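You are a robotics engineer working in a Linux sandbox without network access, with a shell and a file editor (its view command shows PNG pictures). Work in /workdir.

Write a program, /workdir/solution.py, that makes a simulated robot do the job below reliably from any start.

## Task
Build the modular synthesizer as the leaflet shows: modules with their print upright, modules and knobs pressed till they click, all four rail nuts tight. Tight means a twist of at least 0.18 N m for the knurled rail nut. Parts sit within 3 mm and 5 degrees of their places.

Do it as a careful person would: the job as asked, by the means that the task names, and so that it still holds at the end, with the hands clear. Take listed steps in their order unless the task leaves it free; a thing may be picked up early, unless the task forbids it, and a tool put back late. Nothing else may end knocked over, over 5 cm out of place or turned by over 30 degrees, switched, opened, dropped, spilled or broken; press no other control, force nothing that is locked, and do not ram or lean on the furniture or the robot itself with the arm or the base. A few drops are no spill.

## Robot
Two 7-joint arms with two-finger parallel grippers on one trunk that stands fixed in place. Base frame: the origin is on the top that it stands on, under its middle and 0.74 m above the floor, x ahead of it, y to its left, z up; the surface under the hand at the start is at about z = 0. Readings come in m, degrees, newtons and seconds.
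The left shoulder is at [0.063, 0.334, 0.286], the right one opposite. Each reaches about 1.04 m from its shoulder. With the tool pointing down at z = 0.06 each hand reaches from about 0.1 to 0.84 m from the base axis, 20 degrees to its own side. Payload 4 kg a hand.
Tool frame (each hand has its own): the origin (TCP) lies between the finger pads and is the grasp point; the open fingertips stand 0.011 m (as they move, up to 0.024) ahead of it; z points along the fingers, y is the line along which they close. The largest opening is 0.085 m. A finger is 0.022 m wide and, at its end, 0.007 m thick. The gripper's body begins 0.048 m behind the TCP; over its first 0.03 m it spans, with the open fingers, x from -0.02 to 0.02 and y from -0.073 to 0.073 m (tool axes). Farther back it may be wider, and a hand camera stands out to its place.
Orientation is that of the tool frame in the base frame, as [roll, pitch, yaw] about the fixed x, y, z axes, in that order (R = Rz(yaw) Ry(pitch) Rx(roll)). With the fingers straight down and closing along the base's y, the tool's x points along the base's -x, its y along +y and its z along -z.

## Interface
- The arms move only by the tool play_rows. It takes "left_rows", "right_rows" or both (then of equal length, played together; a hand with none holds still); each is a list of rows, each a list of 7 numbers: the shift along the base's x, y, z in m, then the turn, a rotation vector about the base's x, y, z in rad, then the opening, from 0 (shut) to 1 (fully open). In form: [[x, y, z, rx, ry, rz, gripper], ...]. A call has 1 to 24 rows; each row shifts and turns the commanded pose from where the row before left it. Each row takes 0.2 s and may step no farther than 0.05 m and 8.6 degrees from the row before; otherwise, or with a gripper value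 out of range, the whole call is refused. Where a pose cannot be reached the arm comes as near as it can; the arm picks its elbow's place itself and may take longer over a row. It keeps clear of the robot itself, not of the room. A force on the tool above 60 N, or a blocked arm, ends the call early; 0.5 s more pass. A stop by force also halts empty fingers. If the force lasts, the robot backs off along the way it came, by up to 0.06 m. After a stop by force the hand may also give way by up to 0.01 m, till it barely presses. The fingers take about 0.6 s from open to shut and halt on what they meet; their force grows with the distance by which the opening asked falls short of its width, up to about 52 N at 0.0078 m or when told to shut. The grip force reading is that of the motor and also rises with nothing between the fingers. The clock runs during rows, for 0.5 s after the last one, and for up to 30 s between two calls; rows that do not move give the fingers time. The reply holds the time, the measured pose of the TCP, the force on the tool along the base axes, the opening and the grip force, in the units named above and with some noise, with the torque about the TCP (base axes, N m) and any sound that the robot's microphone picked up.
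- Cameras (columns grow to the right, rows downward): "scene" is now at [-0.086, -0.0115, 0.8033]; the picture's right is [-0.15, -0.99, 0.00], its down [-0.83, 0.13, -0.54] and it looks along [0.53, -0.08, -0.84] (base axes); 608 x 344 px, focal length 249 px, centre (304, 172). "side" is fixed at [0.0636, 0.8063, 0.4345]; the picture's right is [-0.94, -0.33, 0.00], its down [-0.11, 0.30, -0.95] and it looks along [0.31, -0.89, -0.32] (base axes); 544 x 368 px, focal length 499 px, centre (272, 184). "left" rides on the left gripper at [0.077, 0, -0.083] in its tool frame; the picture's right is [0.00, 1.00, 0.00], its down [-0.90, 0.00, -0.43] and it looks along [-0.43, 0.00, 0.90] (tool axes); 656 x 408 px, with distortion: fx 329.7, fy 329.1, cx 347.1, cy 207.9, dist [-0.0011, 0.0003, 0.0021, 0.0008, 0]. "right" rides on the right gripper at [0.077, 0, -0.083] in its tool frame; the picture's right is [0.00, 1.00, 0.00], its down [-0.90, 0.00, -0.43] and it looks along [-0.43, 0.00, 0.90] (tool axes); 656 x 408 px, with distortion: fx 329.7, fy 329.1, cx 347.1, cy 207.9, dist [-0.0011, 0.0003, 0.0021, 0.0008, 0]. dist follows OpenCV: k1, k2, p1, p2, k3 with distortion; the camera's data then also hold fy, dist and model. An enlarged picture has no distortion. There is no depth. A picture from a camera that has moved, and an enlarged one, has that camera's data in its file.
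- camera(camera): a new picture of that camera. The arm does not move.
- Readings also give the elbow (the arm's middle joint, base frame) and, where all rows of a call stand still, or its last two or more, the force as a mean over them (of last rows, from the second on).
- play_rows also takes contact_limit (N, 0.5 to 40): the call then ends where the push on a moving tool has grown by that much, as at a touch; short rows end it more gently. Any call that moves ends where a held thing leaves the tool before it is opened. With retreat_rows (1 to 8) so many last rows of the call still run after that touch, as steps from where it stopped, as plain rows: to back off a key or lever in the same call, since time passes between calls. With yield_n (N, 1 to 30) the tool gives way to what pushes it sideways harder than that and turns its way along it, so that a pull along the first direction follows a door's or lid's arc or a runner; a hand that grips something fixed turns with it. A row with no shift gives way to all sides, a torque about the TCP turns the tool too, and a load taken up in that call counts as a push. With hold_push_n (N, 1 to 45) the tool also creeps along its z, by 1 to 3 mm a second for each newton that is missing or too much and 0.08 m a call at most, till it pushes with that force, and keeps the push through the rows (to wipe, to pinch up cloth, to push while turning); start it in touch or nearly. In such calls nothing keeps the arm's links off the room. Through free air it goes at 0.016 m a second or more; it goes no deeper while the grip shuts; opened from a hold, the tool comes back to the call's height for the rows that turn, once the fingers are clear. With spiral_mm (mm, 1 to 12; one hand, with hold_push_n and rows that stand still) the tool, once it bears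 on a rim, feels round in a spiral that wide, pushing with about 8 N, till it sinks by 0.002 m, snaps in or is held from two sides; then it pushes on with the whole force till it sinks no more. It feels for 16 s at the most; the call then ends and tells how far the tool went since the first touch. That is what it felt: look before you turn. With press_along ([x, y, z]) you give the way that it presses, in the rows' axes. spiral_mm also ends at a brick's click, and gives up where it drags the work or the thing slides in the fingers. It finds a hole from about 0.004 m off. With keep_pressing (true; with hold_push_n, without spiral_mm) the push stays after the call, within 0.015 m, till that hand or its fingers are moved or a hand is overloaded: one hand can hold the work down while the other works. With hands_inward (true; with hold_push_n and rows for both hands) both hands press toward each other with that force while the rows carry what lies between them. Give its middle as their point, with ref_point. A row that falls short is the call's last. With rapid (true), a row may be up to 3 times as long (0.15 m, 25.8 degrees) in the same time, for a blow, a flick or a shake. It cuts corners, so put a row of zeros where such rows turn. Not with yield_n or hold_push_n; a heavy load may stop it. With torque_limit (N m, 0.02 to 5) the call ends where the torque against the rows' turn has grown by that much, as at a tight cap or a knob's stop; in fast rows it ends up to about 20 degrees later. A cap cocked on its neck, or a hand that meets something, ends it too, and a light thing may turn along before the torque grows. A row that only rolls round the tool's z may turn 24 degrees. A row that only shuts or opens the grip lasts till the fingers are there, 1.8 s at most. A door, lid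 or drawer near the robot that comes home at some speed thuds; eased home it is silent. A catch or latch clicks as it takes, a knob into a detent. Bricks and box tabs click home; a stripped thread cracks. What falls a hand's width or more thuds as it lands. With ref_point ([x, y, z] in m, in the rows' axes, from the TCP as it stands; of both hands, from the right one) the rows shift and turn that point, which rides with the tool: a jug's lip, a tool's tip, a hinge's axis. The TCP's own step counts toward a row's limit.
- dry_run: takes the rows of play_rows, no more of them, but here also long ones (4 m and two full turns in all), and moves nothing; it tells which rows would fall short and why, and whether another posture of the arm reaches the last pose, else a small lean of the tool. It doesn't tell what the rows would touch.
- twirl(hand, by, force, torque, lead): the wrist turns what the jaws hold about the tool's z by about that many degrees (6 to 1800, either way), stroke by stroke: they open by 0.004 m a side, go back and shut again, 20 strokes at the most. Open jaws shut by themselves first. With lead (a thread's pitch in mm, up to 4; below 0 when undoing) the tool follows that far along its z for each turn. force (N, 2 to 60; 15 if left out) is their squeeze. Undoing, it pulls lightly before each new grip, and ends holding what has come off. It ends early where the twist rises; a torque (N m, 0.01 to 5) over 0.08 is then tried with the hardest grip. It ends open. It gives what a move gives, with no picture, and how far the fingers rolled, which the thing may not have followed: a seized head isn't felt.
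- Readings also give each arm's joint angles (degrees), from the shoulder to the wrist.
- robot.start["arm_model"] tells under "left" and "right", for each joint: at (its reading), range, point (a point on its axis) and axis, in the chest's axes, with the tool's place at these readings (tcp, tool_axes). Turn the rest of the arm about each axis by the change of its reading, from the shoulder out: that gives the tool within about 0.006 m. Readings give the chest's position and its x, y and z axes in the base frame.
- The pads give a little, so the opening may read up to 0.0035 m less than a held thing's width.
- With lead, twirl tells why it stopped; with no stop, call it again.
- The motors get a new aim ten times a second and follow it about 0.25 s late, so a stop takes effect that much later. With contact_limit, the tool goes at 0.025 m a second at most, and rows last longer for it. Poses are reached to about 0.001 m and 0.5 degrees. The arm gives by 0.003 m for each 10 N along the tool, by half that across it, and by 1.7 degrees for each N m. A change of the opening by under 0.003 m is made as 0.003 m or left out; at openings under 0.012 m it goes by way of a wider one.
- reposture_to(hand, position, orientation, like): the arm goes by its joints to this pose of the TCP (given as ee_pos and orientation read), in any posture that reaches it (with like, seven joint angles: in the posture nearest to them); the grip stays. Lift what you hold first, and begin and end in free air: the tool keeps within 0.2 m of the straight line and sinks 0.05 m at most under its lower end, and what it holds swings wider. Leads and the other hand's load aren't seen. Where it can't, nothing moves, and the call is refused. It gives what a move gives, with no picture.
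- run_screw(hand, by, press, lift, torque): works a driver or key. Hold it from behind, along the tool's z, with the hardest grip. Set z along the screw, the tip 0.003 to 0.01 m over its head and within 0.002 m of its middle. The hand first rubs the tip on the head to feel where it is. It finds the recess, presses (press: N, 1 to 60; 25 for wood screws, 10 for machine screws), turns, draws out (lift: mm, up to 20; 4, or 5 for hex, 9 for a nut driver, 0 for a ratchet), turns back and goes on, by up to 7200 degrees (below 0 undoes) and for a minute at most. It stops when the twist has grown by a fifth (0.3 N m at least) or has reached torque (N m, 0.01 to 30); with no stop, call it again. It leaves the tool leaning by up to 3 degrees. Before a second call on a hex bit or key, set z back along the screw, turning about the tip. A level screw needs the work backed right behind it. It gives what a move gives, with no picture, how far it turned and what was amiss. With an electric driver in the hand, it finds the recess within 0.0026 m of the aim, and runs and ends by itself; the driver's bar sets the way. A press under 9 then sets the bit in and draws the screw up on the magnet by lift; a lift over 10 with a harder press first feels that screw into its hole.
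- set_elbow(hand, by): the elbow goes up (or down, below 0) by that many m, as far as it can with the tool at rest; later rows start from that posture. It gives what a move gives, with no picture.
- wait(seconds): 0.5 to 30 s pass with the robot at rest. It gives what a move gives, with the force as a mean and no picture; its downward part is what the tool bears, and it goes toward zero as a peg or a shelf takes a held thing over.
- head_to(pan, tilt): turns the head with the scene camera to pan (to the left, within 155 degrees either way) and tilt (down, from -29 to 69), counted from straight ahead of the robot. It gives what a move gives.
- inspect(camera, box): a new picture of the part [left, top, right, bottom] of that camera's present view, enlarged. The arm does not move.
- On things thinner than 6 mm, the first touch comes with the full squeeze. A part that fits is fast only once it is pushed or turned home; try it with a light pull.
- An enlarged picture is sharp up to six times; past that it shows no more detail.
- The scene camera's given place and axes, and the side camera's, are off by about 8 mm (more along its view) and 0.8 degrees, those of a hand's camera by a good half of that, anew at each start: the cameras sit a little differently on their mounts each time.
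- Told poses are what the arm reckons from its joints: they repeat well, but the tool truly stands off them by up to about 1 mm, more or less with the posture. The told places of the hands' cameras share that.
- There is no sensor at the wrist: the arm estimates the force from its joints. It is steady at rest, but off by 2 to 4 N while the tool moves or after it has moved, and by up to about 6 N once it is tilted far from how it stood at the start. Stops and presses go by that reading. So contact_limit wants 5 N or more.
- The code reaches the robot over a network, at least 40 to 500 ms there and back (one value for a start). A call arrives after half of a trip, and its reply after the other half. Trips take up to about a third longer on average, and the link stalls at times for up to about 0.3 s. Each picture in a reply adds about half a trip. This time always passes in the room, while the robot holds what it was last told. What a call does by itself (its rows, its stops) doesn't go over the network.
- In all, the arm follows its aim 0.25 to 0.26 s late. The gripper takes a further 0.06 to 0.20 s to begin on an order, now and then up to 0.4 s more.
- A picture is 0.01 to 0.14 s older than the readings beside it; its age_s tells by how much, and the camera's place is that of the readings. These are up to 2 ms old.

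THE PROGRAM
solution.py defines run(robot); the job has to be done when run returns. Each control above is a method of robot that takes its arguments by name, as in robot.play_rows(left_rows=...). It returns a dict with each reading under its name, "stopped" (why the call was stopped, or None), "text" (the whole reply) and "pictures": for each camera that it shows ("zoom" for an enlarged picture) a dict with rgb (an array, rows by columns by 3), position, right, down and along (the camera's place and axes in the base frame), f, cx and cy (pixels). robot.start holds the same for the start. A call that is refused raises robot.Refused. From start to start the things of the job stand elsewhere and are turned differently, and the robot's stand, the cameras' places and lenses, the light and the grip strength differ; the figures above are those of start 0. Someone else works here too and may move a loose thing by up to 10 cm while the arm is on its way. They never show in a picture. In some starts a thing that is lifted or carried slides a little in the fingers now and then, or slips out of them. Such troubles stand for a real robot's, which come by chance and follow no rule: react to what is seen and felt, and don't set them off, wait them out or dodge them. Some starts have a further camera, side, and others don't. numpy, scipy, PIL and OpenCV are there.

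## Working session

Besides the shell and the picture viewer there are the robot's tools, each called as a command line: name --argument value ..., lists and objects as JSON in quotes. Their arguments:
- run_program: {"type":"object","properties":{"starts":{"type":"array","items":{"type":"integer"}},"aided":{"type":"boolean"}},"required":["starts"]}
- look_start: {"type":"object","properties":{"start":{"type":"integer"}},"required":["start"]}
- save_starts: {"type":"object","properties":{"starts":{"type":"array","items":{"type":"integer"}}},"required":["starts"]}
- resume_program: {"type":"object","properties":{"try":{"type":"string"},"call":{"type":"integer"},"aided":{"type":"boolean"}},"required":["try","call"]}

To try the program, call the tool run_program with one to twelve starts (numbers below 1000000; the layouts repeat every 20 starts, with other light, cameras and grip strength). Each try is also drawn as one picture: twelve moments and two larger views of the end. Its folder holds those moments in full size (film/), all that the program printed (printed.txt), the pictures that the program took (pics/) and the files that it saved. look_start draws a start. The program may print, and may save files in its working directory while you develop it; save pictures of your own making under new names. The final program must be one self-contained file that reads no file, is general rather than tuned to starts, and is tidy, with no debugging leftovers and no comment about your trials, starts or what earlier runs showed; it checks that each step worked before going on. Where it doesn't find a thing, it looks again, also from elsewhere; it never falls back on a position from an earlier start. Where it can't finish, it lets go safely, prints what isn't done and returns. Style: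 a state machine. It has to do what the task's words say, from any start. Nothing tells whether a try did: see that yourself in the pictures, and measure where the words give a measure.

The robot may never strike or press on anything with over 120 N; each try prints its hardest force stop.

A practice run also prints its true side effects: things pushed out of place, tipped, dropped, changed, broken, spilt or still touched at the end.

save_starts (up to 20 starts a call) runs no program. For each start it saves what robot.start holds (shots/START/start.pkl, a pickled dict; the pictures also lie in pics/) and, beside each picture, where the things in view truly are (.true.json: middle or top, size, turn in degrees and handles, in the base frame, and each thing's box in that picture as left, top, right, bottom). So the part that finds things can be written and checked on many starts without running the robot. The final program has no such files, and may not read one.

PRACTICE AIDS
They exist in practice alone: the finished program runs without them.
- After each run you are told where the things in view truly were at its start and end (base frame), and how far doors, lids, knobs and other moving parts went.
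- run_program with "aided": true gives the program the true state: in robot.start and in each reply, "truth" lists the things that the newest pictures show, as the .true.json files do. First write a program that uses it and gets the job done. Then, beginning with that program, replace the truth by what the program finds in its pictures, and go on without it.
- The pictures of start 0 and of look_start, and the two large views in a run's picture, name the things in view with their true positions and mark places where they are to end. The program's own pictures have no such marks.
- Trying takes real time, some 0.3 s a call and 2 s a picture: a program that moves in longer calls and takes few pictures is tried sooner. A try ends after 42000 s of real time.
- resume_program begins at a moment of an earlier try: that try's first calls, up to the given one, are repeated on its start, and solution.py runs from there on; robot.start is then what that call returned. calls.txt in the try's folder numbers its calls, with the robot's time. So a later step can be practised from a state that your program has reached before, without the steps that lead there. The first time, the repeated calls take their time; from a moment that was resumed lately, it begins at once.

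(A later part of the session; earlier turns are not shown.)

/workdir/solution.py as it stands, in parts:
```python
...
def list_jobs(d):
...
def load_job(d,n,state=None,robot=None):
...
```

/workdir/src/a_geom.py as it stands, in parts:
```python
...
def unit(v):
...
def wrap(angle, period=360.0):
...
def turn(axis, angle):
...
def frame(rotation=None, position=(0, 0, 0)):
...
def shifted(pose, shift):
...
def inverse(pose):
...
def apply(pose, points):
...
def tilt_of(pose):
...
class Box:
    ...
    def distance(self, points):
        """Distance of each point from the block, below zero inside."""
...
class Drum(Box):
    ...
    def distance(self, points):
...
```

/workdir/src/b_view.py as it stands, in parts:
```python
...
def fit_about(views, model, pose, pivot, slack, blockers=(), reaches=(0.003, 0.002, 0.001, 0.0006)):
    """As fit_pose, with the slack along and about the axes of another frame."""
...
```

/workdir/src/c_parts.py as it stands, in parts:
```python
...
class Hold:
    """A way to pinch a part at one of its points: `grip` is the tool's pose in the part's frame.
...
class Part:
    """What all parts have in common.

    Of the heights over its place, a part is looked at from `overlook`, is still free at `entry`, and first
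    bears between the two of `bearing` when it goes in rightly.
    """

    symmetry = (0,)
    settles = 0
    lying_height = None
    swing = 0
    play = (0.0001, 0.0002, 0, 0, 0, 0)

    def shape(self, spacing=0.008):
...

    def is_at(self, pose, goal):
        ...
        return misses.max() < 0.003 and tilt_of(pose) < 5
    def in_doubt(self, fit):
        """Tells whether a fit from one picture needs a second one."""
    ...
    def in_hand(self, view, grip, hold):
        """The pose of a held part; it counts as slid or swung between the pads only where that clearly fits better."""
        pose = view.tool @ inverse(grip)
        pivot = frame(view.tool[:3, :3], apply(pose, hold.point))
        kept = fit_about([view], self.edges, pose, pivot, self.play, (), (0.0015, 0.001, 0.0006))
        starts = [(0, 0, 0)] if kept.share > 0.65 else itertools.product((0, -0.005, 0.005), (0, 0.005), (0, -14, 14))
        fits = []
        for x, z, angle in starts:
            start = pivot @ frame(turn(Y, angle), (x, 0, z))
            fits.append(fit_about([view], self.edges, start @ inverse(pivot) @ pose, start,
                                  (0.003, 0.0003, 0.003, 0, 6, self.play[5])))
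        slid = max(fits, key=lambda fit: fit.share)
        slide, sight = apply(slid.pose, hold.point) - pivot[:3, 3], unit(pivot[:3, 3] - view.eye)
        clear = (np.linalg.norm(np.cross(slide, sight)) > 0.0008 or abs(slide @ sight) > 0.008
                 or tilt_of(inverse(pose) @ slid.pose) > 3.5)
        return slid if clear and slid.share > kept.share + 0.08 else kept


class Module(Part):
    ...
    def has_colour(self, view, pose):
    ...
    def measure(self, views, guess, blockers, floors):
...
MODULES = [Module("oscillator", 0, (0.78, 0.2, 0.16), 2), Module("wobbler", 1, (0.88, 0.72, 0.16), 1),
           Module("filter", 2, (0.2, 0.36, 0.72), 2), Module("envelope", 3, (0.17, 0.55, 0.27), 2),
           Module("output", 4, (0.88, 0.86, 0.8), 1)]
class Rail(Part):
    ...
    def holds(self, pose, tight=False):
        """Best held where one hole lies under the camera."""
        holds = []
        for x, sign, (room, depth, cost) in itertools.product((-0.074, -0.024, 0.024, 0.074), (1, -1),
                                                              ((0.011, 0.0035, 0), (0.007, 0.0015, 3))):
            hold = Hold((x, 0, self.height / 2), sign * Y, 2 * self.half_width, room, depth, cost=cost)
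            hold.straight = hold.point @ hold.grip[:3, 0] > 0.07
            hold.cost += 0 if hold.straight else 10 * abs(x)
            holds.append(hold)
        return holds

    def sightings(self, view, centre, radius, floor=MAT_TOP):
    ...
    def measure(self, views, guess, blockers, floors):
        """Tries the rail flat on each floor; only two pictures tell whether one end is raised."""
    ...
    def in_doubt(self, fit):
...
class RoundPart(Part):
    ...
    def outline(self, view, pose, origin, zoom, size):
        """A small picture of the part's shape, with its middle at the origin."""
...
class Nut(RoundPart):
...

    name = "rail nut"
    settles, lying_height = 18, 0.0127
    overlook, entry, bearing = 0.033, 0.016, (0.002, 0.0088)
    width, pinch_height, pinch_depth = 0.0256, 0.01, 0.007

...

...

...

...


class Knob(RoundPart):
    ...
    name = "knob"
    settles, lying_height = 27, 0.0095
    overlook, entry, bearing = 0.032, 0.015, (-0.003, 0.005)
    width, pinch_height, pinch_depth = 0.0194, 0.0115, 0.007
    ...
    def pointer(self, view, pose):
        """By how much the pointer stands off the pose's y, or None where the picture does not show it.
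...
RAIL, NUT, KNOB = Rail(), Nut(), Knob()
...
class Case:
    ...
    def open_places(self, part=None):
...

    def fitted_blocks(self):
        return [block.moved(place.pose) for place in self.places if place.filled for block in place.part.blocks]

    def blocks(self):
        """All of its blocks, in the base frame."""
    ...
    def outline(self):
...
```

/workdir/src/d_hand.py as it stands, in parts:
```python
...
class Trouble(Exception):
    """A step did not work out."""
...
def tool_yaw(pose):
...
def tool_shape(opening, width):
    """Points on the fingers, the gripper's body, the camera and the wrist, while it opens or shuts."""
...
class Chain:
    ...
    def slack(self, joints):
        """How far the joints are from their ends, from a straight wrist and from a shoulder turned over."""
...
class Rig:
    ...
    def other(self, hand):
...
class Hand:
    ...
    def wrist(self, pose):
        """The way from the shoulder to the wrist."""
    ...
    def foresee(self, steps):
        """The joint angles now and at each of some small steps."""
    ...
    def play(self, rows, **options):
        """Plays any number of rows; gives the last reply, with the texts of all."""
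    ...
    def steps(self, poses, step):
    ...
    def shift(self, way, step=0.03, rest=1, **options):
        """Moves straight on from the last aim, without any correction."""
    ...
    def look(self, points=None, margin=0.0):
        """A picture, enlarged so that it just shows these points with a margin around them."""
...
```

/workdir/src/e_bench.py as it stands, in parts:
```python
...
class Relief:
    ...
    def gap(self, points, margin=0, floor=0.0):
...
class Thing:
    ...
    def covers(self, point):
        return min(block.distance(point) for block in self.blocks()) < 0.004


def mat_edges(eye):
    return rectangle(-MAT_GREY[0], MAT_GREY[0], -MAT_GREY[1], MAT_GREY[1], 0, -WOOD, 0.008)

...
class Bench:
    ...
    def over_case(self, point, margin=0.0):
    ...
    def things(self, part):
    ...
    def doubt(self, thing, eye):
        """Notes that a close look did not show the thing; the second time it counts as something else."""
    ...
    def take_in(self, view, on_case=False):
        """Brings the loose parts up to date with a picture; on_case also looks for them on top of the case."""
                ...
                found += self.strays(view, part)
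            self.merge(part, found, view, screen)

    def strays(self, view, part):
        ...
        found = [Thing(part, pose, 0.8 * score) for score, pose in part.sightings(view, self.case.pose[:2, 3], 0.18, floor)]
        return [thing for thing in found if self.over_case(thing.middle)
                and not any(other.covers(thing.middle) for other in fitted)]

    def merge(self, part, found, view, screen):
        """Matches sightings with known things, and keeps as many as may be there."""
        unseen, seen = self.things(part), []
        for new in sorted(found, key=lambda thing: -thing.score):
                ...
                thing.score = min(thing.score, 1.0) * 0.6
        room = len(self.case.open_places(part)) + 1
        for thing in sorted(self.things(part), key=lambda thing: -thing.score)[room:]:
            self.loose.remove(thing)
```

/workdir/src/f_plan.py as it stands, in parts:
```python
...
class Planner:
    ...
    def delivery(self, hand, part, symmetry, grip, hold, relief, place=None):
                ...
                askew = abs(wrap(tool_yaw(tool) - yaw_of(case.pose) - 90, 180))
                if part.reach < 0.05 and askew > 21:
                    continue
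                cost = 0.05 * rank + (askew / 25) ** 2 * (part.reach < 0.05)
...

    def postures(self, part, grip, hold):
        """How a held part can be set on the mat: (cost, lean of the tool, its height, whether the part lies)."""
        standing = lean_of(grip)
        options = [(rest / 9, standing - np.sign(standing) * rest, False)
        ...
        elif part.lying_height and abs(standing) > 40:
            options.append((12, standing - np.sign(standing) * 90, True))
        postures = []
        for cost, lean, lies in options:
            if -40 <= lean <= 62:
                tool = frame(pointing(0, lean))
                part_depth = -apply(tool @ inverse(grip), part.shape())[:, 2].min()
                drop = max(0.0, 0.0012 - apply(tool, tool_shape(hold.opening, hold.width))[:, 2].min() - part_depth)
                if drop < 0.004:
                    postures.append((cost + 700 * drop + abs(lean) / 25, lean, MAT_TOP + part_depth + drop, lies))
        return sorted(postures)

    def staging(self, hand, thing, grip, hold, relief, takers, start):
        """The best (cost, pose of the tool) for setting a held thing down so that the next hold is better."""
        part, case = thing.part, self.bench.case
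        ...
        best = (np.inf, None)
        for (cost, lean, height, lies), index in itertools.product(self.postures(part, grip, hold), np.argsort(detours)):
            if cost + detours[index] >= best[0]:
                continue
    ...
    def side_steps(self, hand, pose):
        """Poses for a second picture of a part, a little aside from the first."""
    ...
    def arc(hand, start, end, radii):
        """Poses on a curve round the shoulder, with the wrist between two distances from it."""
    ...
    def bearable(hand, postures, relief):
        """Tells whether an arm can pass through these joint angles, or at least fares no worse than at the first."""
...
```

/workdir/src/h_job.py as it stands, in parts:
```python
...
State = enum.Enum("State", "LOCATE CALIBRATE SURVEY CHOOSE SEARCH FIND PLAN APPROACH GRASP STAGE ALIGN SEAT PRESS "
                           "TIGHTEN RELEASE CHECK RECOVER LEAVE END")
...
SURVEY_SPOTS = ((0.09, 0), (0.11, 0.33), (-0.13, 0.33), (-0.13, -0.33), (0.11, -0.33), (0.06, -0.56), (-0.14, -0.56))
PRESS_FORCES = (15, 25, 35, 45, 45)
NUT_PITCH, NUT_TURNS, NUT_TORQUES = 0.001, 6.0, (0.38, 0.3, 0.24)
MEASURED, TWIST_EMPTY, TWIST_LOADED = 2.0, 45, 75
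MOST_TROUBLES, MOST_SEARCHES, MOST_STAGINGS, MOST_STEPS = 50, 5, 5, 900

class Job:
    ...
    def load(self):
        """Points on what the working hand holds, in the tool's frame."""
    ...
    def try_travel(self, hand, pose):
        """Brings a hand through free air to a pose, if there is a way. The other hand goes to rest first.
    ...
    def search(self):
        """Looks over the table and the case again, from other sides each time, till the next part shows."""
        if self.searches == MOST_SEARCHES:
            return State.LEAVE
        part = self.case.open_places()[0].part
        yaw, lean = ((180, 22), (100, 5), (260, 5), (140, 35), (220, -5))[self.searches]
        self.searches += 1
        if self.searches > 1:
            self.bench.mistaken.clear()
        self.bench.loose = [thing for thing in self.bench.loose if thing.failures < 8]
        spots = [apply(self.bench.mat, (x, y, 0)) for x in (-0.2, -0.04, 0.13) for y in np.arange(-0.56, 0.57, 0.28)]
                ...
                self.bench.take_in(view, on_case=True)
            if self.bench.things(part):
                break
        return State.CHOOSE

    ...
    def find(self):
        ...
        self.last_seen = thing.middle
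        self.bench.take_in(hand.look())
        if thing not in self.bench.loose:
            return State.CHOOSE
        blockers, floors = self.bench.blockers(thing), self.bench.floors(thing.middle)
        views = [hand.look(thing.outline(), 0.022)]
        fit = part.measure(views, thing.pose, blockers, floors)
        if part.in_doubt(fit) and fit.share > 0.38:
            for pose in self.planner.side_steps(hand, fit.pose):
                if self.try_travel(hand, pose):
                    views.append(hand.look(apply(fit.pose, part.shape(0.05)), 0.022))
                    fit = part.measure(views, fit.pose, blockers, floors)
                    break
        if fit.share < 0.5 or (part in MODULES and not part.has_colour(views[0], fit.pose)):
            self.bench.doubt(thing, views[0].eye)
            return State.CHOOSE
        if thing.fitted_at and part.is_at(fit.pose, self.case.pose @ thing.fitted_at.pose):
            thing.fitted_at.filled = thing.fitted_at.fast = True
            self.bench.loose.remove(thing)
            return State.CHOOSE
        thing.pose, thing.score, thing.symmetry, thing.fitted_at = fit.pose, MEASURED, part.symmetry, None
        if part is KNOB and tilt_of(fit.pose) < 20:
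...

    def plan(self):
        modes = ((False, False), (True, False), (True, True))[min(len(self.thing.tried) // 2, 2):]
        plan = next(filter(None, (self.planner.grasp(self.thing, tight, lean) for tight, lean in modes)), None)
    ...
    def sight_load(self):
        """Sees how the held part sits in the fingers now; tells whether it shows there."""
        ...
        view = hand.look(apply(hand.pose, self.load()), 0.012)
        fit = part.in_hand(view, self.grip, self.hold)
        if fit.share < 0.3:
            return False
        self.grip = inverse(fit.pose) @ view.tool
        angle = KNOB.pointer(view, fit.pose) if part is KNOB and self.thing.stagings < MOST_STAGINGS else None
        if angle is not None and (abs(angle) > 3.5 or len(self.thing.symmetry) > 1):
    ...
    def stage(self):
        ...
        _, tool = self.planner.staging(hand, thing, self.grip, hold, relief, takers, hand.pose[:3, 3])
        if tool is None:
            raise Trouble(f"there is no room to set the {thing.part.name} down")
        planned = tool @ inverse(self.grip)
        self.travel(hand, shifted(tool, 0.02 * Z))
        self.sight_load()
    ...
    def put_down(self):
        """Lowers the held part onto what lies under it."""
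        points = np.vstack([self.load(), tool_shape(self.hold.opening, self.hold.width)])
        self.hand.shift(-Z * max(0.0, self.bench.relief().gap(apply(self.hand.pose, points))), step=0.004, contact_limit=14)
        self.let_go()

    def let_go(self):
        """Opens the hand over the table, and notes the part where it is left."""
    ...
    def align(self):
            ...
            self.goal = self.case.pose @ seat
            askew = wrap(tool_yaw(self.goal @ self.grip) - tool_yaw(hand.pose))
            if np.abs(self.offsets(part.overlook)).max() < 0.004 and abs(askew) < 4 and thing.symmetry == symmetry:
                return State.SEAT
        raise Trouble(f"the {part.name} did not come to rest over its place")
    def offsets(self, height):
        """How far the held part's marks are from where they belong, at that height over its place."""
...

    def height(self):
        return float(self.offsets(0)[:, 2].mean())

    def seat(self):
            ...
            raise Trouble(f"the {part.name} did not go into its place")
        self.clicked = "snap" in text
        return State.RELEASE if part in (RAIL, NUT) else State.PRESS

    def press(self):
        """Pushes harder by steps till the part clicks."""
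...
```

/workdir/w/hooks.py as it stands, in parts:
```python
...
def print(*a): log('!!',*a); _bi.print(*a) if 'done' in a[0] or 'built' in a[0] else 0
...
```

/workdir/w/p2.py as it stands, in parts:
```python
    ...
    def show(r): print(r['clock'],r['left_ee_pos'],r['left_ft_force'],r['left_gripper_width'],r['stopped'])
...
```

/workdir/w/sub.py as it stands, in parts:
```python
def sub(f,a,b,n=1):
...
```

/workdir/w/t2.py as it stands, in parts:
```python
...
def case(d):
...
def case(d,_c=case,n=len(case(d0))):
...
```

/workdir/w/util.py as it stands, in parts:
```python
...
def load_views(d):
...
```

View /workdir/w/a.png

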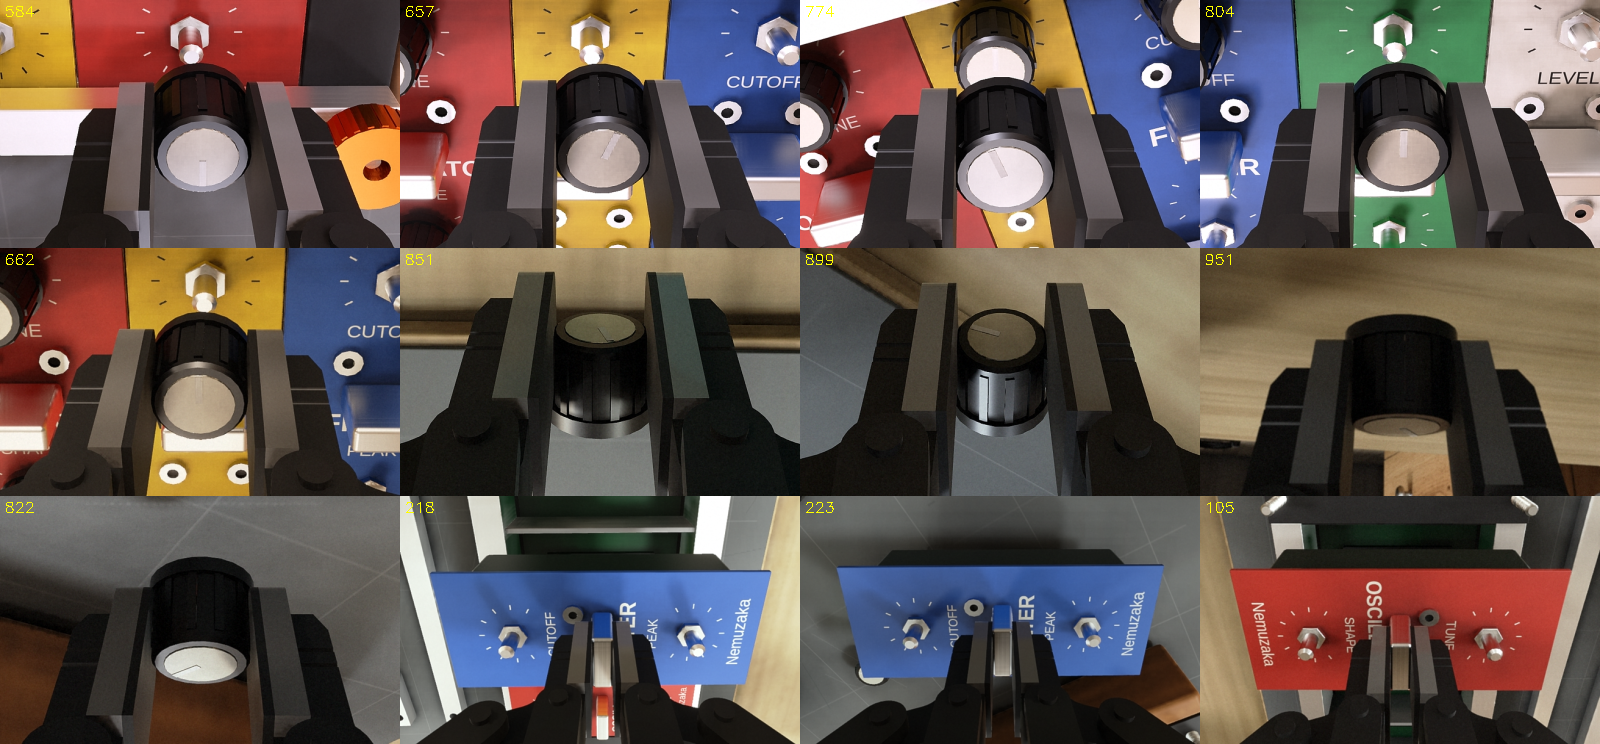

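```bash
cd /workdir && cat > w/t_inh.py <<'E'
exec(open('/workdir/w/util.py').read())
rows=[]
for d in sys.argv[1:]:
    V=load_views(d); J=list_jobs(d)
    f=open(d+'/jobs.pkl','rb')
    seen=set()
    for n,v in V.items():
        if v.tag!='sight_load': continue
        jj=[j for j in J if j[0]<n and j[1] in('ALIGN','STAGE')][-1]
        if jj[0] in seen: continue
        seen.add(jj[0])
        job,st,_=load_job(d,jj[0],jj[1]); part=job.thing.part
        rows.append(dict(d=d,n=n,part=part.name,grip=job.grip,point=job.hold.point))
pickle.dump(rows,open('/workdir/w/inh.pkl','wb')); print(len(rows))
E
time python w/t_inh.py runs/020_start*; cat > w/t_inh2.py <<'E'
exec(open('/workdir/w/util.py').read())
rows=pickle.load(open('/workdir/w/inh.pkl','rb')); VV={}; out=[]
for r in rows:
    if r['d'] not in VV: VV={r['d']:load_views(r['d'])}
    view=VV[r['d']][r['n']]; self=[p for p in MODULES+[RAIL,NUT,KNOB] if p.name==r['part']][0]; grip=r['grip']
    pose = view.tool @ inverse(grip)
    pivot = frame(view.tool[:3, :3], apply(pose, r['point']))
    kept = fit_about([view], self.edges, pose, pivot, self.play, (), (0.0015, 0.001, 0.0006))
    starts = [(0, 0, 0)] if kept.share > 0.65 else itertools.product((0, -0.005, 0.005), (0, 0.005), (0, -14, 14))
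    fits = []
    for x, z, angle in starts:
        start = pivot @ frame(turn(Y, angle), (x, 0, z))
        fits.append(fit_about([view], self.edges, start @ inverse(pivot) @ pose, start,(0.003, 0.0003, 0.003, 0, 6, self.play[5])))
    slid = max(fits, key=lambda fit: fit.share)
    slide, sight = apply(slid.pose, r['point']) - pivot[:3, 3], unit(pivot[:3, 3] - view.eye)
    o=(r['d'][-2:],r['n'],r['part'][:4],kept.share,slid.share,1000*np.linalg.norm(np.cross(slide, sight)),1000*slide@sight,tilt_of(inverse(pose) @ slid.pose))
    out.append(o)
    if slid.share>kept.share+.08 or kept.share<.55: print('%s v%d %s kept %.2f slid %.2f across %.1f along %.1f tilt %.0f'%o)
for k in ('knob','rail'): print(k,np.percentile([o[3] for o in out if o[2]==k],[0,5,10,25,50,90]))
E
time python w/t_inh2.py
```

```text
303
52 v109 osci kept 0.88 slid 0.96 across 0.1 along 0.3 tilt 1
52 v143 wobb kept 0.81 slid 0.91 across 0.3 along 0.3 tilt 1
52 v255 outp kept 0.55 slid 0.67 across 0.7 along -1.0 tilt 3
53 v105 osci kept 0.37 slid 0.89 across 0.7 along -0.1 tilt 0
53 v251 outp kept 0.71 slid 0.83 across 0.3 along 0.7 tilt 0
54 v114 osci kept 0.46 slid 0.86 across 0.6 along -1.3 tilt 1
54 v147 wobb kept 0.40 slid 0.67 across 0.4 along -1.0 tilt 4
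54 v177 filt kept 0.66 slid 0.89 across 0.3 along 0.5 tilt 0
54 v214 enve kept 0.03 slid 0.90 across 3.4 along 4.3 tilt 2
54 v302 clam kept 0.60 slid 0.76 across 2.7 along -1.9 tilt 2
54 v684 knob kept 0.36 slid 0.84 across 0.2 along -0.6 tilt 4
55 v446 rail kept 0.89 slid 1.00 across 0.3 along 1.3 tilt 1
55 v722 knob kept 0.86 slid 0.95 across 0.2 along -1.5 tilt 1
55 v851 knob kept 0.59 slid 0.76 across 3.3 along 0.9 tilt 26
55 v947 knob kept 0.78 slid 0.87 across 0.2 along -1.0 tilt 2
56 v110 osci kept 0.43 slid 0.83 across 0.8 along 0.4 tilt 0
56 v183 filt kept 0.12 slid 0.82 across 1.7 along 3.6 tilt 1
56 v223 enve kept 0.74 slid 0.95 across 0.3 along 0.6 tilt 0
56 v324 clam kept 0.74 slid 0.94 across 0.1 along 0.3 tilt 3
56 v393 rail kept 0.07 slid 0.30 across 8.7 along 0.8 tilt 11
56 v394 rail kept 0.02 slid 0.36 across 3.7 along -7.7 tilt 30
56 v396 rail kept 0.17 slid 0.30 across 0.7 along -4.5 tilt 4
56 v398 rail kept 0.20 slid 0.31 across 0.5 along -8.0 tilt 3
56 v400 rail kept 0.18 slid 0.25 across 1.1 along 0.1 tilt 14
56 v402 rail kept 0.20 slid 0.28 across 0.5 along -1.5 tilt 5
56 v653 rail kept 0.14 slid 0.67 across 2.7 along 3.5 tilt 6
56 v657 rail kept 0.14 slid 0.95 across 2.6 along -4.4 tilt 8
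57 v111 osci kept 0.33 slid 0.92 across 0.8 along 0.1 tilt 1
57 v180 filt kept 0.80 slid 0.97 across 0.0 along 1.0 tilt 0
57 v254 outp kept 0.53 slid 0.69 across 0.3 along 0.1 tilt 1
57 v819 knob kept 0.83 slid 0.97 across 0.0 along -2.4 tilt 1
58 v180 filt kept 0.77 slid 1.00 across 0.9 along 0.8 tilt 0
58 v323 clam kept 0.78 slid 0.89 across 0.1 along 0.2 tilt 1
58 v584 knob kept 0.44 slid 0.60 across 0.0 along -6.9 tilt 11
58 v623 knob kept 0.73 slid 0.93 across 0.4 along 3.9 tilt 3
58 v657 knob kept 0.27 slid 0.84 across 0.2 along -7.2 tilt 11
58 v691 knob kept 0.80 slid 0.90 across 0.3 along -2.9 tilt 1
58 v754 knob kept 0.75 slid 0.85 across 0.0 along -1.2 tilt 1
58 v774 knob kept 0.09 slid 0.83 across 3.9 along -5.8 tilt 2
58 v937 knob kept 0.81 slid 0.97 across 0.2 along -2.0 tilt 1
58 v1043 knob kept 0.71 slid 0.85 across 0.1 along -2.8 tilt 2
58 v1045 knob kept 0.71 slid 0.87 across 0.2 along -2.9 tilt 2
59 v202 enve kept 0.41 slid 0.84 across 0.6 along 0.2 tilt 0
59 v239 outp kept 0.59 slid 0.77 across 0.3 along -0.1 tilt 2
59 v662 knob kept 0.74 slid 0.82 across 0.1 along -6.8 tilt 11
59 v968 knob kept 0.28 slid 0.97 across 1.2 along 1.5 tilt 4
63 v101 osci kept 0.41 slid 0.90 across 0.5 along 0.1 tilt 0
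63 v164 wobb kept 0.55 slid 0.63 across 1.0 along -0.6 tilt 4
63 v202 filt kept 0.52 slid 1.00 across 0.6 along 0.8 tilt 0
63 v237 enve kept 0.66 slid 0.77 across 1.1 along -1.4 tilt 0
63 v272 outp kept 0.08 slid 0.74 across 2.1 along 2.7 tilt 1
63 v899 knob kept 0.58 slid 0.82 across 0.7 along 10.1 tilt 3
67 v218 filt kept 0.28 slid 0.98 across 0.7 along -0.2 tilt 0
67 v219 filt kept 0.25 slid 0.98 across 0.7 along -0.2 tilt 1
67 v281 enve kept 0.71 slid 0.92 across 0.2 along 0.5 tilt 0
67 v934 knob kept 0.45 slid 0.86 across 0.2 along -0.3 tilt 4
68 v114 osci kept 0.87 slid 0.97 across 0.4 along 0.2 tilt 0
68 v145 wobb kept 0.52 slid 0.64 across 0.5 along 0.9 tilt 0
68 v174 wobb kept 0.78 slid 0.90 across 0.4 along 0.1 tilt 0
68 v209 filt kept 0.45 slid 0.81 across 1.0 along -0.6 tilt 1
68 v252 enve kept 0.34 slid 0.87 across 0.9 along -0.2 tilt 0
68 v661 knob kept 0.84 slid 0.96 across 0.1 along -1.5 tilt 1
68 v886 knob kept 0.83 slid 0.97 across 0.5 along -2.0 tilt 0
68 v951 knob kept 0.41 slid 0.81 across 0.7 along 3.5 tilt 28
70 v258 filt kept 0.48 slid 0.86 across 0.5 along -0.1 tilt 0
70 v600 rail kept 0.10 slid 1.00 across 1.1 along -1.2 tilt 0
knob [0.0896 0.5853 0.6702 0.7947 0.8393 0.9464]
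rail [0.0238 0.1261 0.1786 0.9318 0.9773 1.    ]
real	0m22.484s
user	0m19.019s
sys	0m2.922s

real	1m11.406s
user	1m10.171s
sys	0m0.955s
```

```bash
cd /workdir && cat > w/t1.py <<'E'
exec(open('w/util.py').read())
job,st,n=load_job('runs/020_start70',83,'FIND')
hand=job.rig.right; self=job.planner; end=hand.rest; load=job.load()
relief, start, shape = self.bench.relief(), hand.pose, self.shape(hand, load)
tallest=.07
for radii in (None, (0.33, 0.6), (0.33, 0.47), (0.42, 0.55), (0.33, 0.36)):
    corners = [start] + (self.arc(hand, start, end, radii) if radii else []) + [end]
    height = max(pose[2, 3] + 0.014 - relief.gap(apply(pose, shape), 5, tallest) for pose in [start] + hand.steps(corners, 0.012))
    way = [shifted(pose, Z * max(0.0, height - pose[2, 3])) for pose in corners] + [end]
    postures = hand.foresee(hand.steps(way, 0.02))
    print(radii,height,np.int32(postures[-1]),min(hand.chain.slack(j) for j in postures),self.bearable(hand, postures, relief))
    if height<.42: print(np.int32(postures[::3]))
print(hand.wrist(start))
E
python w/t1.py
```

```text
None 0.2900420928030511 [-141  -41  -86   93  -41   89   16] -3.6545660331938805 False
[[ -93  -25    3  135  -21   73  103]
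 [ -95  -28   -9  131  -24   75   87]
 [ -99  -30  -29  127  -28   73   66]
 [-108  -30  -49  120  -31   73   48]
 [-121  -32  -68  111  -33   77   33]
 [-134  -37  -80  100  -37   84   22]
 [-141  -41  -86   93  -41   89   16]]
(0.33, 0.6) 1.2277945251830673 [  -7   91  180   95 -171  183  -24] -112.90063800039746 False
(0.33, 0.47) 1.2277945251830673 [  -7   91  180   95 -171  183  -24] -112.90063800039746 False
(0.42, 0.55) 1.2277945251830673 [  21   16  217  -96 -190   71  -21] -112.90063800039746 False
(0.33, 0.36) 1.2277945251830673 [ 26  75 135  96 -64 131  46] -112.90063800039746 False
[-0.0197 -0.1167  0.2728]
```

```bash
cd /workdir && grep -n -A22 'def fit_about' src/b_view.py; cat > w/t_inh3.py <<'E'
exec(open('/workdir/w/util.py').read())
rows=pickle.load(open('/workdir/w/inh.pkl','rb')); VV={}; out=[]
for r in rows:
    if r['d'] not in VV: VV={r['d']:load_views(r['d'])}
    view=VV[r['d']][r['n']]; self=[p for p in MODULES+[RAIL,NUT,KNOB] if p.name==r['part']][0]; grip=r['grip']
    pose = view.tool @ inverse(grip)
    pivot = frame(view.tool[:3, :3], apply(pose, r['point']))
    kept = fit_about([view], self.edges, pose, pivot, self.play, (), (0.0015, 0.001, 0.0006))
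    if kept.share>.76: continue
    near = fit_about([view], self.edges, pose, pivot, (0.0005,0.0003,0.0005,0,1,self.play[5]), (), (0.002,0.0015, 0.001, 0.0006))
    starts = itertools.product((0, -0.005, 0.005), (0, 0.005), (0, -14, 14))
    fits = []
    for x, z, angle in starts:
        start = pivot @ frame(turn(Y, angle), (x, 0, z))
        fits.append(fit_about([view], self.edges, start @ inverse(pivot) @ pose, start,(0.003, 0.0003, 0.003, 0, 6, self.play[5])))
    slid = max(fits, key=lambda fit: fit.share)
    def D(f):
        slide, sight = apply(f.pose, r['point']) - pivot[:3, 3], unit(pivot[:3, 3] - view.eye)
        return '%.2f (%.1f %.1f %.0f)'%(f.share,1000*np.linalg.norm(np.cross(slide, sight)),1000*slide@sight,tilt_of(inverse(pose) @ f.pose))
    if r['part'][:4] in('knob','rail','clam') or slid.share>near.share+.1: print(r['d'][-2:],r['n'],r['part'][:4],'kept %.2f near'%kept.share,D(near),'slid',D(slid))
E
time python w/t_inh3.py
```

```text
234:def fit_about(views, model, pose, pivot, slack, blockers=(), reaches=(0.003, 0.002, 0.001, 0.0006)):
235-    """As fit_pose, with the slack along and about the axes of another frame."""
236-    local = inverse(pivot) @ pose
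237-    fit = fit_pose(views, lambda eye: model(apply(inverse(local), eye)).moved(local), pivot, slack, blockers, reaches)
238-    return Fit(fit.pose @ local, fit.share, fit.doubt)
239-
240-
241-def paint(patches, cell):
242-    """A picture of coloured rectangles with the frame's origin in its middle; rows run along y."""
243-    half = np.ceil(np.abs(np.array([p[:4] for p in patches])).max(axis=0)[[1, 3]] / cell - 0.5).astype(int)
244-    fine = 4
245-    x, y = np.meshgrid(*[((np.arange((2 * h + 1) * fine) + 0.5) / fine - h - 0.5) * cell for h in half])
246-    image = np.zeros(x.shape + np.shape(patches[0][4]), np.float32) + np.float32(patches[0][4])
247-    for x0, x1, y0, y1, colour in patches:
248-        image[(x >= x0) & (x <= x1) & (y >= y0) & (y <= y1)] = colour
249-    return cv2.resize(image, tuple(2 * half + 1), interpolation=cv2.INTER_AREA)
250-
251-
252-def match_patches(view, image, patches, z, centre, radius, cell, yaws, count=3):
253-    """The best places in an image of the view for a pattern that lies level at height z: (score, x, y, yaw)."""
254-    pattern = paint(patches, cell)
255-    half = np.array(pattern.shape[1::-1]) // 2
256-    blur = 0.4 * cell * view.scale((*centre, z))
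54 214 enve kept 0.03 near 0.53 (2.3 -0.2 1) slid 0.90 (3.4 4.3 2)
54 302 clam kept 0.60 near 0.57 (0.1 -0.1 0) slid 0.76 (2.7 -1.9 2)
54 621 knob kept 0.68 near 0.80 (0.3 -0.8 1) slid 0.72 (0.4 7.8 3)
54 684 knob kept 0.36 near 0.83 (0.2 -0.5 4) slid 0.84 (0.2 -0.6 4)
54 713 knob kept 0.76 near 0.73 (0.1 -0.4 1) slid 0.73 (0.4 4.5 4)
55 560 knob kept 0.71 near 0.77 (0.3 -0.1 1) slid 0.77 (0.3 -0.1 1)
55 631 knob kept 0.75 near 0.75 (0.2 -0.3 1) slid 0.75 (0.7 4.7 4)
55 660 knob kept 0.66 near 0.47 (0.7 0.0 4) slid 0.63 (0.4 -6.3 1)
55 851 knob kept 0.59 near 0.70 (0.3 0.4 1) slid 0.76 (3.3 0.9 26)
56 183 filt kept 0.12 near 0.42 (0.8 0.1 0) slid 0.82 (1.7 3.6 1)
56 324 clam kept 0.74 near 0.96 (0.5 0.2 2) slid 0.96 (0.2 0.5 3)
56 393 rail kept 0.07 near 0.10 (1.0 -0.0 0) slid 0.30 (8.7 0.8 11)
56 394 rail kept 0.02 near 0.05 (1.0 -0.1 0) slid 0.36 (3.7 -7.7 30)
56 396 rail kept 0.17 near 0.22 (0.5 -0.3 0) slid 0.30 (0.7 -4.5 4)
56 398 rail kept 0.20 near 0.17 (0.1 -0.1 0) slid 0.31 (0.5 -8.0 3)
56 400 rail kept 0.18 near 0.20 (0.1 -0.1 0) slid 0.25 (1.1 0.1 14)
56 402 rail kept 0.20 near 0.15 (0.1 -0.3 0) slid 0.28 (0.5 -1.5 5)
56 653 rail kept 0.14 near 0.40 (2.5 0.8 1) slid 0.67 (2.7 3.5 6)
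56 657 rail kept 0.14 near 0.57 (3.1 -0.5 2) slid 0.95 (2.6 -4.4 8)
58 584 knob kept 0.44 near 0.75 (0.6 -0.4 1) slid 0.60 (0.0 -6.9 11)
58 586 knob kept 0.59 near 0.59 (0.0 -0.2 0) slid 0.64 (1.2 -2.3 3)
58 588 knob kept 0.60 near 0.60 (0.0 0.0 0) slid 0.62 (0.5 3.3 5)
58 590 knob kept 0.66 near 0.66 (0.0 -0.2 0) slid 0.81 (0.5 6.2 12)
58 592 knob kept 0.64 near 0.64 (0.0 -0.1 0) slid 0.66 (0.0 -0.2 0)
58 594 knob kept 0.76 near 0.76 (0.0 0.1 0) slid 0.76 (0.0 0.1 0)
58 623 knob kept 0.73 near 0.72 (0.4 1.3 3) slid 0.94 (0.3 4.0 3)
58 657 knob kept 0.27 near 0.83 (0.8 -0.9 1) slid 0.84 (0.2 -7.2 11)
58 754 knob kept 0.75 near 0.86 (0.0 -0.9 1) slid 0.86 (0.0 -1.2 1)
58 774 knob kept 0.09 near 0.18 (1.4 0.0 0) slid 0.83 (3.9 -5.8 2)
58 1010 knob kept 0.67 near 0.74 (0.6 -0.6 1) slid 0.84 (1.1 2.3 3)
58 1043 knob kept 0.71 near 0.72 (0.3 -0.3 0) slid 0.85 (0.5 -8.6 10)
58 1045 knob kept 0.71 near 0.73 (0.0 -0.5 0) slid 0.87 (0.2 -2.9 2)
59 662 knob kept 0.74 near 0.82 (0.6 0.0 1) slid 0.87 (0.6 0.4 2)
59 666 knob kept 0.66 near 0.67 (0.1 -0.6 0) slid 0.74 (0.6 7.0 12)
59 968 knob kept 0.28 near 0.75 (0.9 -0.5 1) slid 0.97 (1.2 1.5 4)
63 202 filt kept 0.52 near 0.78 (0.7 0.3 0) slid 1.00 (0.6 0.8 0)
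63 587 knob kept 0.73 near 0.76 (0.3 -0.2 1) slid 0.76 (0.3 -0.2 1)
63 899 knob kept 0.58 near 0.90 (0.2 0.6 2) slid 0.82 (0.7 10.1 3)
67 934 knob kept 0.45 near 0.86 (0.2 -0.4 4) slid 0.86 (0.2 -0.3 4)
68 790 knob kept 0.74 near 0.72 (0.0 -0.3 1) slid 0.74 (0.5 4.5 4)
68 951 knob kept 0.41 near 0.70 (0.3 -0.7 4) slid 0.81 (0.7 3.5 28)
68 1024 knob kept 0.71 near 0.73 (0.1 -0.6 1) slid 0.78 (0.1 -0.8 1)
70 194 wobb kept 0.73 near 0.75 (0.3 -0.1 0) slid 0.87 (0.3 -0.5 0)
70 600 rail kept 0.10 near 1.00 (1.1 -0.8 0) slid 1.00 (1.1 -1.2 0)
70 846 knob kept 0.74 near 0.76 (0.2 -0.3 1) slid 0.77 (0.7 4.7 3)
70 978 knob kept 0.74 near 0.86 (0.4 -0.9 1) slid 0.86 (0.4 -1.2 2)
70 980 knob kept 0.73 near 0.86 (0.1 -1.2 1) slid 0.86 (0.1 -1.6 1)
real	1m40.941s
user	1m39.082s
sys	0m1.221s
```

```bash
cd /workdir && grep -n -A14 'def hides' src/a_geom.py | head -50; cat w/sub.py; cat > w/e.py <<'E'
from sub import sub
sub('c','''        """The pose of a held part; it counts as slid or swung between the pads only where that clearly fits better."""
        pose = view.tool @ inverse(grip)
        pivot = frame(view.tool[:3, :3], apply(pose, hold.point))
        kept = fit_about([view], self.edges, pose, pivot, self.play, (), (0.0015, 0.001, 0.0006))
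        starts = [(0, 0, 0)] if kept.share > 0.65 else itertools.product((0, -0.005, 0.005), (0, 0.005), (0, -14, 14))
        fits = []
        for x, z, angle in starts:
            start = pivot @ frame(turn(Y, angle), (x, 0, z))
            fits.append(fit_about([view], self.edges, start @ inverse(pivot) @ pose, start,
                                  (0.003, 0.0003, 0.003, 0, 6, self.play[5])))
        slid = max(fits, key=lambda fit: fit.share)
        slide, sight = apply(slid.pose, hold.point) - pivot[:3, 3], unit(pivot[:3, 3] - view.eye)
        clear = (np.linalg.norm(np.cross(slide, sight)) > 0.0008 or abs(slide @ sight) > 0.008
                 or tilt_of(inverse(pose) @ slid.pose) > 3.5)
        return slid if clear and slid.share > kept.share + 0.08 else kept
''','''        """The pose of a held part, or None where it does not show.

        It counts as slid or swung between the pads only where that clearly fits better.
        """
        pose = view.tool @ inverse(grip)
        pivot = frame(view.tool[:3, :3], apply(pose, hold.point))
        kept = fit_about([view], self.edges, pose, pivot, self.play, (), (0.0015, 0.001, 0.0006))
        slid = fit_about([view], self.edges, pose, pivot, (0.0005, 0.0003, 0.0005, 0, 1, self.play[5]), (),
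                         (0.002, 0.0015, 0.001, 0.0006))
        near = max(kept.share, slid.share)
        for x, z, angle in itertools.product((0, -0.005, 0.005), (0, 0.005, -0.005), (0, -14, 14)) if near < 0.65 else ():
            start = pivot @ frame(turn(Y, angle), (x, 0, z))
            fit = fit_about([view], self.edges, start @ inverse(pivot) @ pose, start, (0.003, 0.0003, 0.003, 0, 6, self.play[5]))
            slid = fit if fit.share > max(slid.share + 0.02, near + 0.15) else slid
        slide, sight = apply(slid.pose, hold.point) - pivot[:3, 3], unit(pivot[:3, 3] - view.eye)
        clear = (np.linalg.norm(np.cross(slide, sight)) > 0.0008 or abs(slide @ sight) > 0.008
                 or tilt_of(inverse(pose) @ slid.pose) > 3.5)
        if clear and slid.share > max(kept.share + 0.08, 0.5):
            return slid.pose
        return kept.pose if near > 0.3 else None
''')
sub('c','''    symmetry = (0,)
    settles = 0
''','''    symmetry = (0,)
    most_askew = 90
    settles = 0
''')
sub('c','''    bears between the two of `bearing` when it goes in rightly.
''','''    bears between the two of `bearing` when it goes in rightly. As it does, the fingers may close at most
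    `most_askew` degrees off the row of modules.
''')
sub('c','''    settles, lying_height = 18, 0.0127
''','''    most_askew, settles, lying_height = 21, 18, 0.0127
''')
sub('c','''    settles, lying_height = 27, 0.0095
''','''    most_askew, settles, lying_height = 7, 27, 0.0095
''')
sub('c','''        """Best held where one hole lies under the camera."""
        holds = []
        for x, sign, (room, depth, cost) in itertools.product((-0.074, -0.024, 0.024, 0.074), (1, -1),
                                                              ((0.011, 0.0035, 0), (0.007, 0.0015, 3))):
            hold = Hold((x, 0, self.height / 2), sign * Y, 2 * self.half_width, room, depth, cost=cost)
            hold.straight = hold.point @ hold.grip[:3, 0] > 0.07
            hold.cost += 0 if hold.straight else 10 * abs(x)
            holds.append(hold)
        return holds
''','''        """Best held where one hole lies under the camera; in a tight spot also by its top's edges and near its ends."""
        spans = (0.024, 0.074) + (0.05, 0.1, 0.125) * tight
        pinches = ((0.011, 0.0035, 0), (0.007, 0.0015, 3)) + ((0.005, -0.0005, 6), (0.004, -0.002, 9)) * tight
        holds = []
        for span, end, sign, (room, depth, cost) in itertools.product(spans, (-1, 1), (1, -1), pinches):
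            hold = Hold((end * span, 0, self.height / 2), sign * Y, 2 * self.half_width, room, depth, cost=cost)
            hold.straight = span == 0.074 and depth > 0 and hold.point @ hold.grip[:3, 0] > 0
            hold.cost += 0 if hold.straight else 10 * span + 300 * max(0.0, span - 0.074)
            holds.append(hold)
        return holds
''')
sub('c','''    def fitted_blocks(self):
''','''    def place_of(self, part, pose):
        """The place that a part with that pose is in, and how high over it; a nut may be further up its stud."""
        for place in self.places:
            if place.part is part:
                goal = self.pose @ place.pose
                rise = np.clip(pose[2, 3] - goal[2, 3], 0, 0.008) * (part is NUT)
                apart = np.linalg.norm(apply(pose, part.middle) - apply(goal, part.middle))
                if part.is_at(pose, shifted(goal, rise * Z)) or (place.filled and apart < 0.01):
                    return place, rise
        return None, 0.0

    def fitted_blocks(self):
''')
sub('e','''        return [thing for thing in found if self.over_case(thing.middle)
                and not any(other.covers(thing.middle) for other in fitted)]
''','''        return [thing for thing in found if self.over_case(thing.middle)
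                and not any(other.covers(thing.middle) or other.hides(view.eye, thing.middle) for other in fitted)]
''')
sub('e','''        return min(block.distance(point) for block in self.blocks()) < 0.004
''','''        return min(block.distance(point) for block in self.blocks()) < 0.004

    def hides(self, eye, point):
        return any(block.hides(eye, point[None])[0] for block in self.blocks())
''')
sub('e','''            self.merge(part, found, view, screen)
''','''            self.merge(part, found, view, screen, 1 + on_case)
''')
sub('e','''    def merge(self, part, found, view, screen):
        """Matches sightings with known things, and keeps as many as may be there."""
''','''    def merge(self, part, found, view, screen, spare):
        """Matches sightings with known things, and keeps as many as may be there and some to spare."""
''')
sub('e','''        room = len(self.case.open_places(part)) + 1
''','''        room = len(self.case.open_places(part)) + spare
''')
sub('f','''                if part.reach < 0.05 and askew > 21:
''','''                if askew > part.most_askew:
''')
sub('f','''    def postures(self, part, grip, hold):
        """How a held part can be set on the mat: (cost, lean of the tool, its height, whether the part lies)."""
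''','''    def postures(self, part, grip, hold, anyhow=False):
        """How a held part can be set on the mat: (cost, lean of the tool, its height, whether the part lies).

        Anyhow, it may also topple, or drop the last bit from between the fingers.
        """
''')
sub('f','''            options.append((12, standing - np.sign(standing) * 90, True))
        postures = []
''','''            options.append((12, standing - np.sign(standing) * 90, True))
        if anyhow:
            options = [(0, np.clip(standing, -30, 45), False)]
        postures = []
''')
sub('f','''                if drop < 0.004:
''','''                if drop < 0.004 or anyhow:
''')
sub('f','''    def staging(self, hand, thing, grip, hold, relief, takers, start):
''','''    def staging(self, hand, thing, grip, hold, relief, takers, start, anyhow=False):
''')
sub('f','''        for (cost, lean, height, lies), index in itertools.product(self.postures(part, grip, hold), np.argsort(detours)):
''','''        postures = self.postures(part, grip, hold, anyhow)
        for (cost, lean, height, lies), index in itertools.product(postures, np.argsort(detours)):
''')
sub('f','''(0.42, 0.55), (0.33, 0.36)):''','''(0.42, 0.55), (0.33, 0.36), (0.16, 0.2)):''')
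sub('h','''        if self.searches > 1:
            self.bench.mistaken.clear()
''','''        if self.searches % 2 == 0:
            self.bench.mistaken.clear()
''')
sub('h','''((180, 22), (100, 5), (260, 5), (140, 35), (220, -5))[self.searches]''','''SEARCH_VIEWS[self.searches]''')
sub('h','''        if self.searches == MOST_SEARCHES:''','''        if self.searches == len(SEARCH_VIEWS):''')
sub('h','''PRESS_FORCES = ''','''SEARCH_VIEWS = ((180, 22), (100, 5), (260, 5), (140, 35), (220, -5), (180, 0))
PRESS_FORCES = ''')
sub('h','''MOST_TROUBLES, MOST_SEARCHES, MOST_STAGINGS, MOST_STEPS = 50, 5, 5, 900''','''MOST_TROUBLES, MOST_STAGINGS, MOST_STEPS = 50, 5, 900''')
sub('h','''            if self.bench.things(part):
                break
''','''            if any(thing.score > 0.55 for thing in self.bench.things(part)):
                break
''')
sub('h','''        self.bench.take_in(hand.look())
        if thing not in self.bench.loose:
            return State.CHOOSE
        blockers, floors = self.bench.blockers(thing), self.bench.floors(thing.middle)
        views = [hand.look(thing.outline(), 0.022)]
        fit = part.measure(views, thing.pose, blockers, floors)
        if part.in_doubt(fit) and fit.share > 0.38:
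            for pose in self.planner.side_steps(hand, fit.pose):
                if self.try_travel(hand, pose):
                    views.append(hand.look(apply(fit.pose, part.shape(0.05)), 0.022))
                    fit = part.measure(views, fit.pose, blockers, floors)
                    break
        if fit.share < 0.5 or (part in MODULES and not part.has_colour(views[0], fit.pose)):
            self.bench.doubt(thing, views[0].eye)
            return State.CHOOSE
        if thing.fitted_at and part.is_at(fit.pose, self.case.pose @ thing.fitted_at.pose):
            thing.fitted_at.filled = thing.fitted_at.fast = True
            self.bench.loose.remove(thing)
            return State.CHOOSE
''','''        self.bench.take_in(hand.look(), on_case=self.bench.over_case(thing.middle, 0.01))
        if thing not in self.bench.loose:
            return State.CHOOSE
        fit, views = self.measure(hand)
        if fit.share < 0.5 or (part in MODULES and not part.has_colour(views[0], fit.pose)):
            self.bench.doubt(thing, views[0].eye)
            return State.CHOOSE
        place, rise = self.case.place_of(part, fit.pose)
        if place and (place.filled or place is thing.fitted_at or part is NUT):
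            self.bench.loose.remove(thing)
            if not place.filled:
                place.filled, place.fast = True, place is thing.fitted_at and rise < 0.003
                place.turns = float(np.clip(NUT_TURNS + 1 - rise / NUT_PITCH, 0, NUT_TURNS))
            return State.CHOOSE
''')
sub('h','''    def plan(self):
''','''    def measure(self, hand):
        """The chosen part's fit and its pictures; where one leaves doubt, a second is taken from a side that shows it."""
        thing, part = self.thing, self.thing.part
        blockers, floors = self.bench.blockers(thing), self.bench.floors(thing.middle)
        views = [hand.look(thing.outline(), 0.022)]
        fit = first = part.measure(views, thing.pose, blockers, floors)
        if part.in_doubt(first) and first.share > 0.38:
            asides = (pose for pose in self.planner.side_steps(hand, first.pose) if self.try_travel(hand, pose))
            for _ in itertools.islice(asides, 3):
                views[1:] = [hand.look(apply(first.pose, part.shape(0.05)), 0.022)]
                fit = part.measure(views, first.pose, blockers, floors)
                if fit.share > 0.7 * first.share or first.share < 0.6:
                    break
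        return fit, views

    def plan(self):
''')
sub('h','''        fit = part.in_hand(view, self.grip, self.hold)
        if fit.share < 0.3:
            return False
        self.grip = inverse(fit.pose) @ view.tool
        angle = KNOB.pointer(view, fit.pose) if''','''        pose = part.in_hand(view, self.grip, self.hold)
        if pose is None:
            return False
        self.grip = inverse(pose) @ view.tool
        angle = KNOB.pointer(view, pose) if''')
sub('h','''        if tool is None:
            raise Trouble(f"there is no room to set the {thing.part.name} down")
''','''        if tool is None:
            self.put_down()
            return State.FIND
''')
sub('h','''        """Lowers the held part onto what lies under it."""
        points = np.vstack([self.load(), tool_shape(self.hold.opening, self.hold.width)])
        self.hand.shift(-Z * max(0.0, self.bench.relief().gap(apply(self.hand.pose, points))), step=0.004, contact_limit=14)
        self.let_go()
''','''        """Leaves the held part on a free spot, however it sits in the fingers; failing that, on what lies under it."""
        hand, relief = self.hand, self.bench.relief()
        _, tool = self.planner.staging(hand, self.thing, self.grip, self.hold, relief, [], hand.pose[:3, 3], anyhow=True)
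        if tool is not None:
            self.try_travel(hand, shifted(tool, 0.02 * Z))
        points = np.vstack([self.load(), tool_shape(self.hold.opening, self.hold.width)])
        hand.shift(-Z * max(0.0, relief.gap(apply(hand.pose, points))), step=0.004, contact_limit=14)
        self.let_go()
''')
sub('h','''            askew = wrap(tool_yaw(self.goal @ self.grip) - tool_yaw(hand.pose))
            if np.abs(self.offsets(part.overlook)).max() < 0.004 and abs(askew) < 4 and thing.symmetry == symmetry:
''','''            if np.abs(self.offsets(part.overlook)).max() < 0.004 and self.askew() < 4 and thing.symmetry == symmetry:
''')
sub('h','''    def height(self):
''','''    def askew(self):
        return abs(wrap(tool_yaw(self.goal @ self.grip) - tool_yaw(self.hand.pose)))

    def height(self):
''')
sub('h','''        self.clicked = "snap" in text
''','''        self.clicked = "snap" in text
        if part is KNOB and not self.clicked and self.sight_load() and self.askew() > 4:
            raise Trouble("the knob has turned in the fingers")
''')
E
cd w && python e.py && cd .. && grep -n 'in_hand' w/hooks.py
```

```text
105:    def hides(self, eye, points):
106-        """Tells for each point whether the block lies between it and the eye."""
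107-        back = inverse(self.pose)
108-        start = apply(back, eye)
109-        way = apply(back, points) - start
110-        way = np.where(np.abs(way) < 1e-9, 1e-9, way)
111-        a, b = (self.low - start) / way, (self.high - start) / way
112-        enter, leave = np.minimum(a, b).max(axis=-1), np.maximum(a, b).min(axis=-1)
113-        return (enter < leave) & (leave > 0) & (enter < 1 - 0.0012 / np.linalg.norm(way, axis=-1))
114-
115-    def surface(self, spacing):
116-        """Points spread over the faces of the block."""
117-        ticks = [np.linspace(a, b, int(np.ceil((b - a) / spacing)) + 1) for a, b in zip(self.low, self.high)]
118-        grid = np.stack(np.meshgrid(*ticks), axis=-1).reshape(-1, 3)
119-        outer = np.any(np.isclose(grid, self.low) | np.isclose(grid, self.high), axis=1)
def sub(f,a,b,n=1):
    f=f if '/' in f else [x for x in __import__('glob').glob('/workdir/src/%s_*.py'%f)][0]
    s=open(f).read(); assert s.count(a)>=1,('MISSING',f,a[:80]); assert n==0 or s.count(a)==1,('MANY',f,a[:80]); open(f,'w').write(s.replace(a,b))
51:_wrap(Part,'in_hand',lambda s,f,v,g,h:'v%d %s share %.2f'%(v.n,dp(inverse(frame(v.tool[:3,:3],apply(v.tool@inverse(g),h.point)))@f.pose@g@frame(None,apply(inverse(g),h.point))),f.share))
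```

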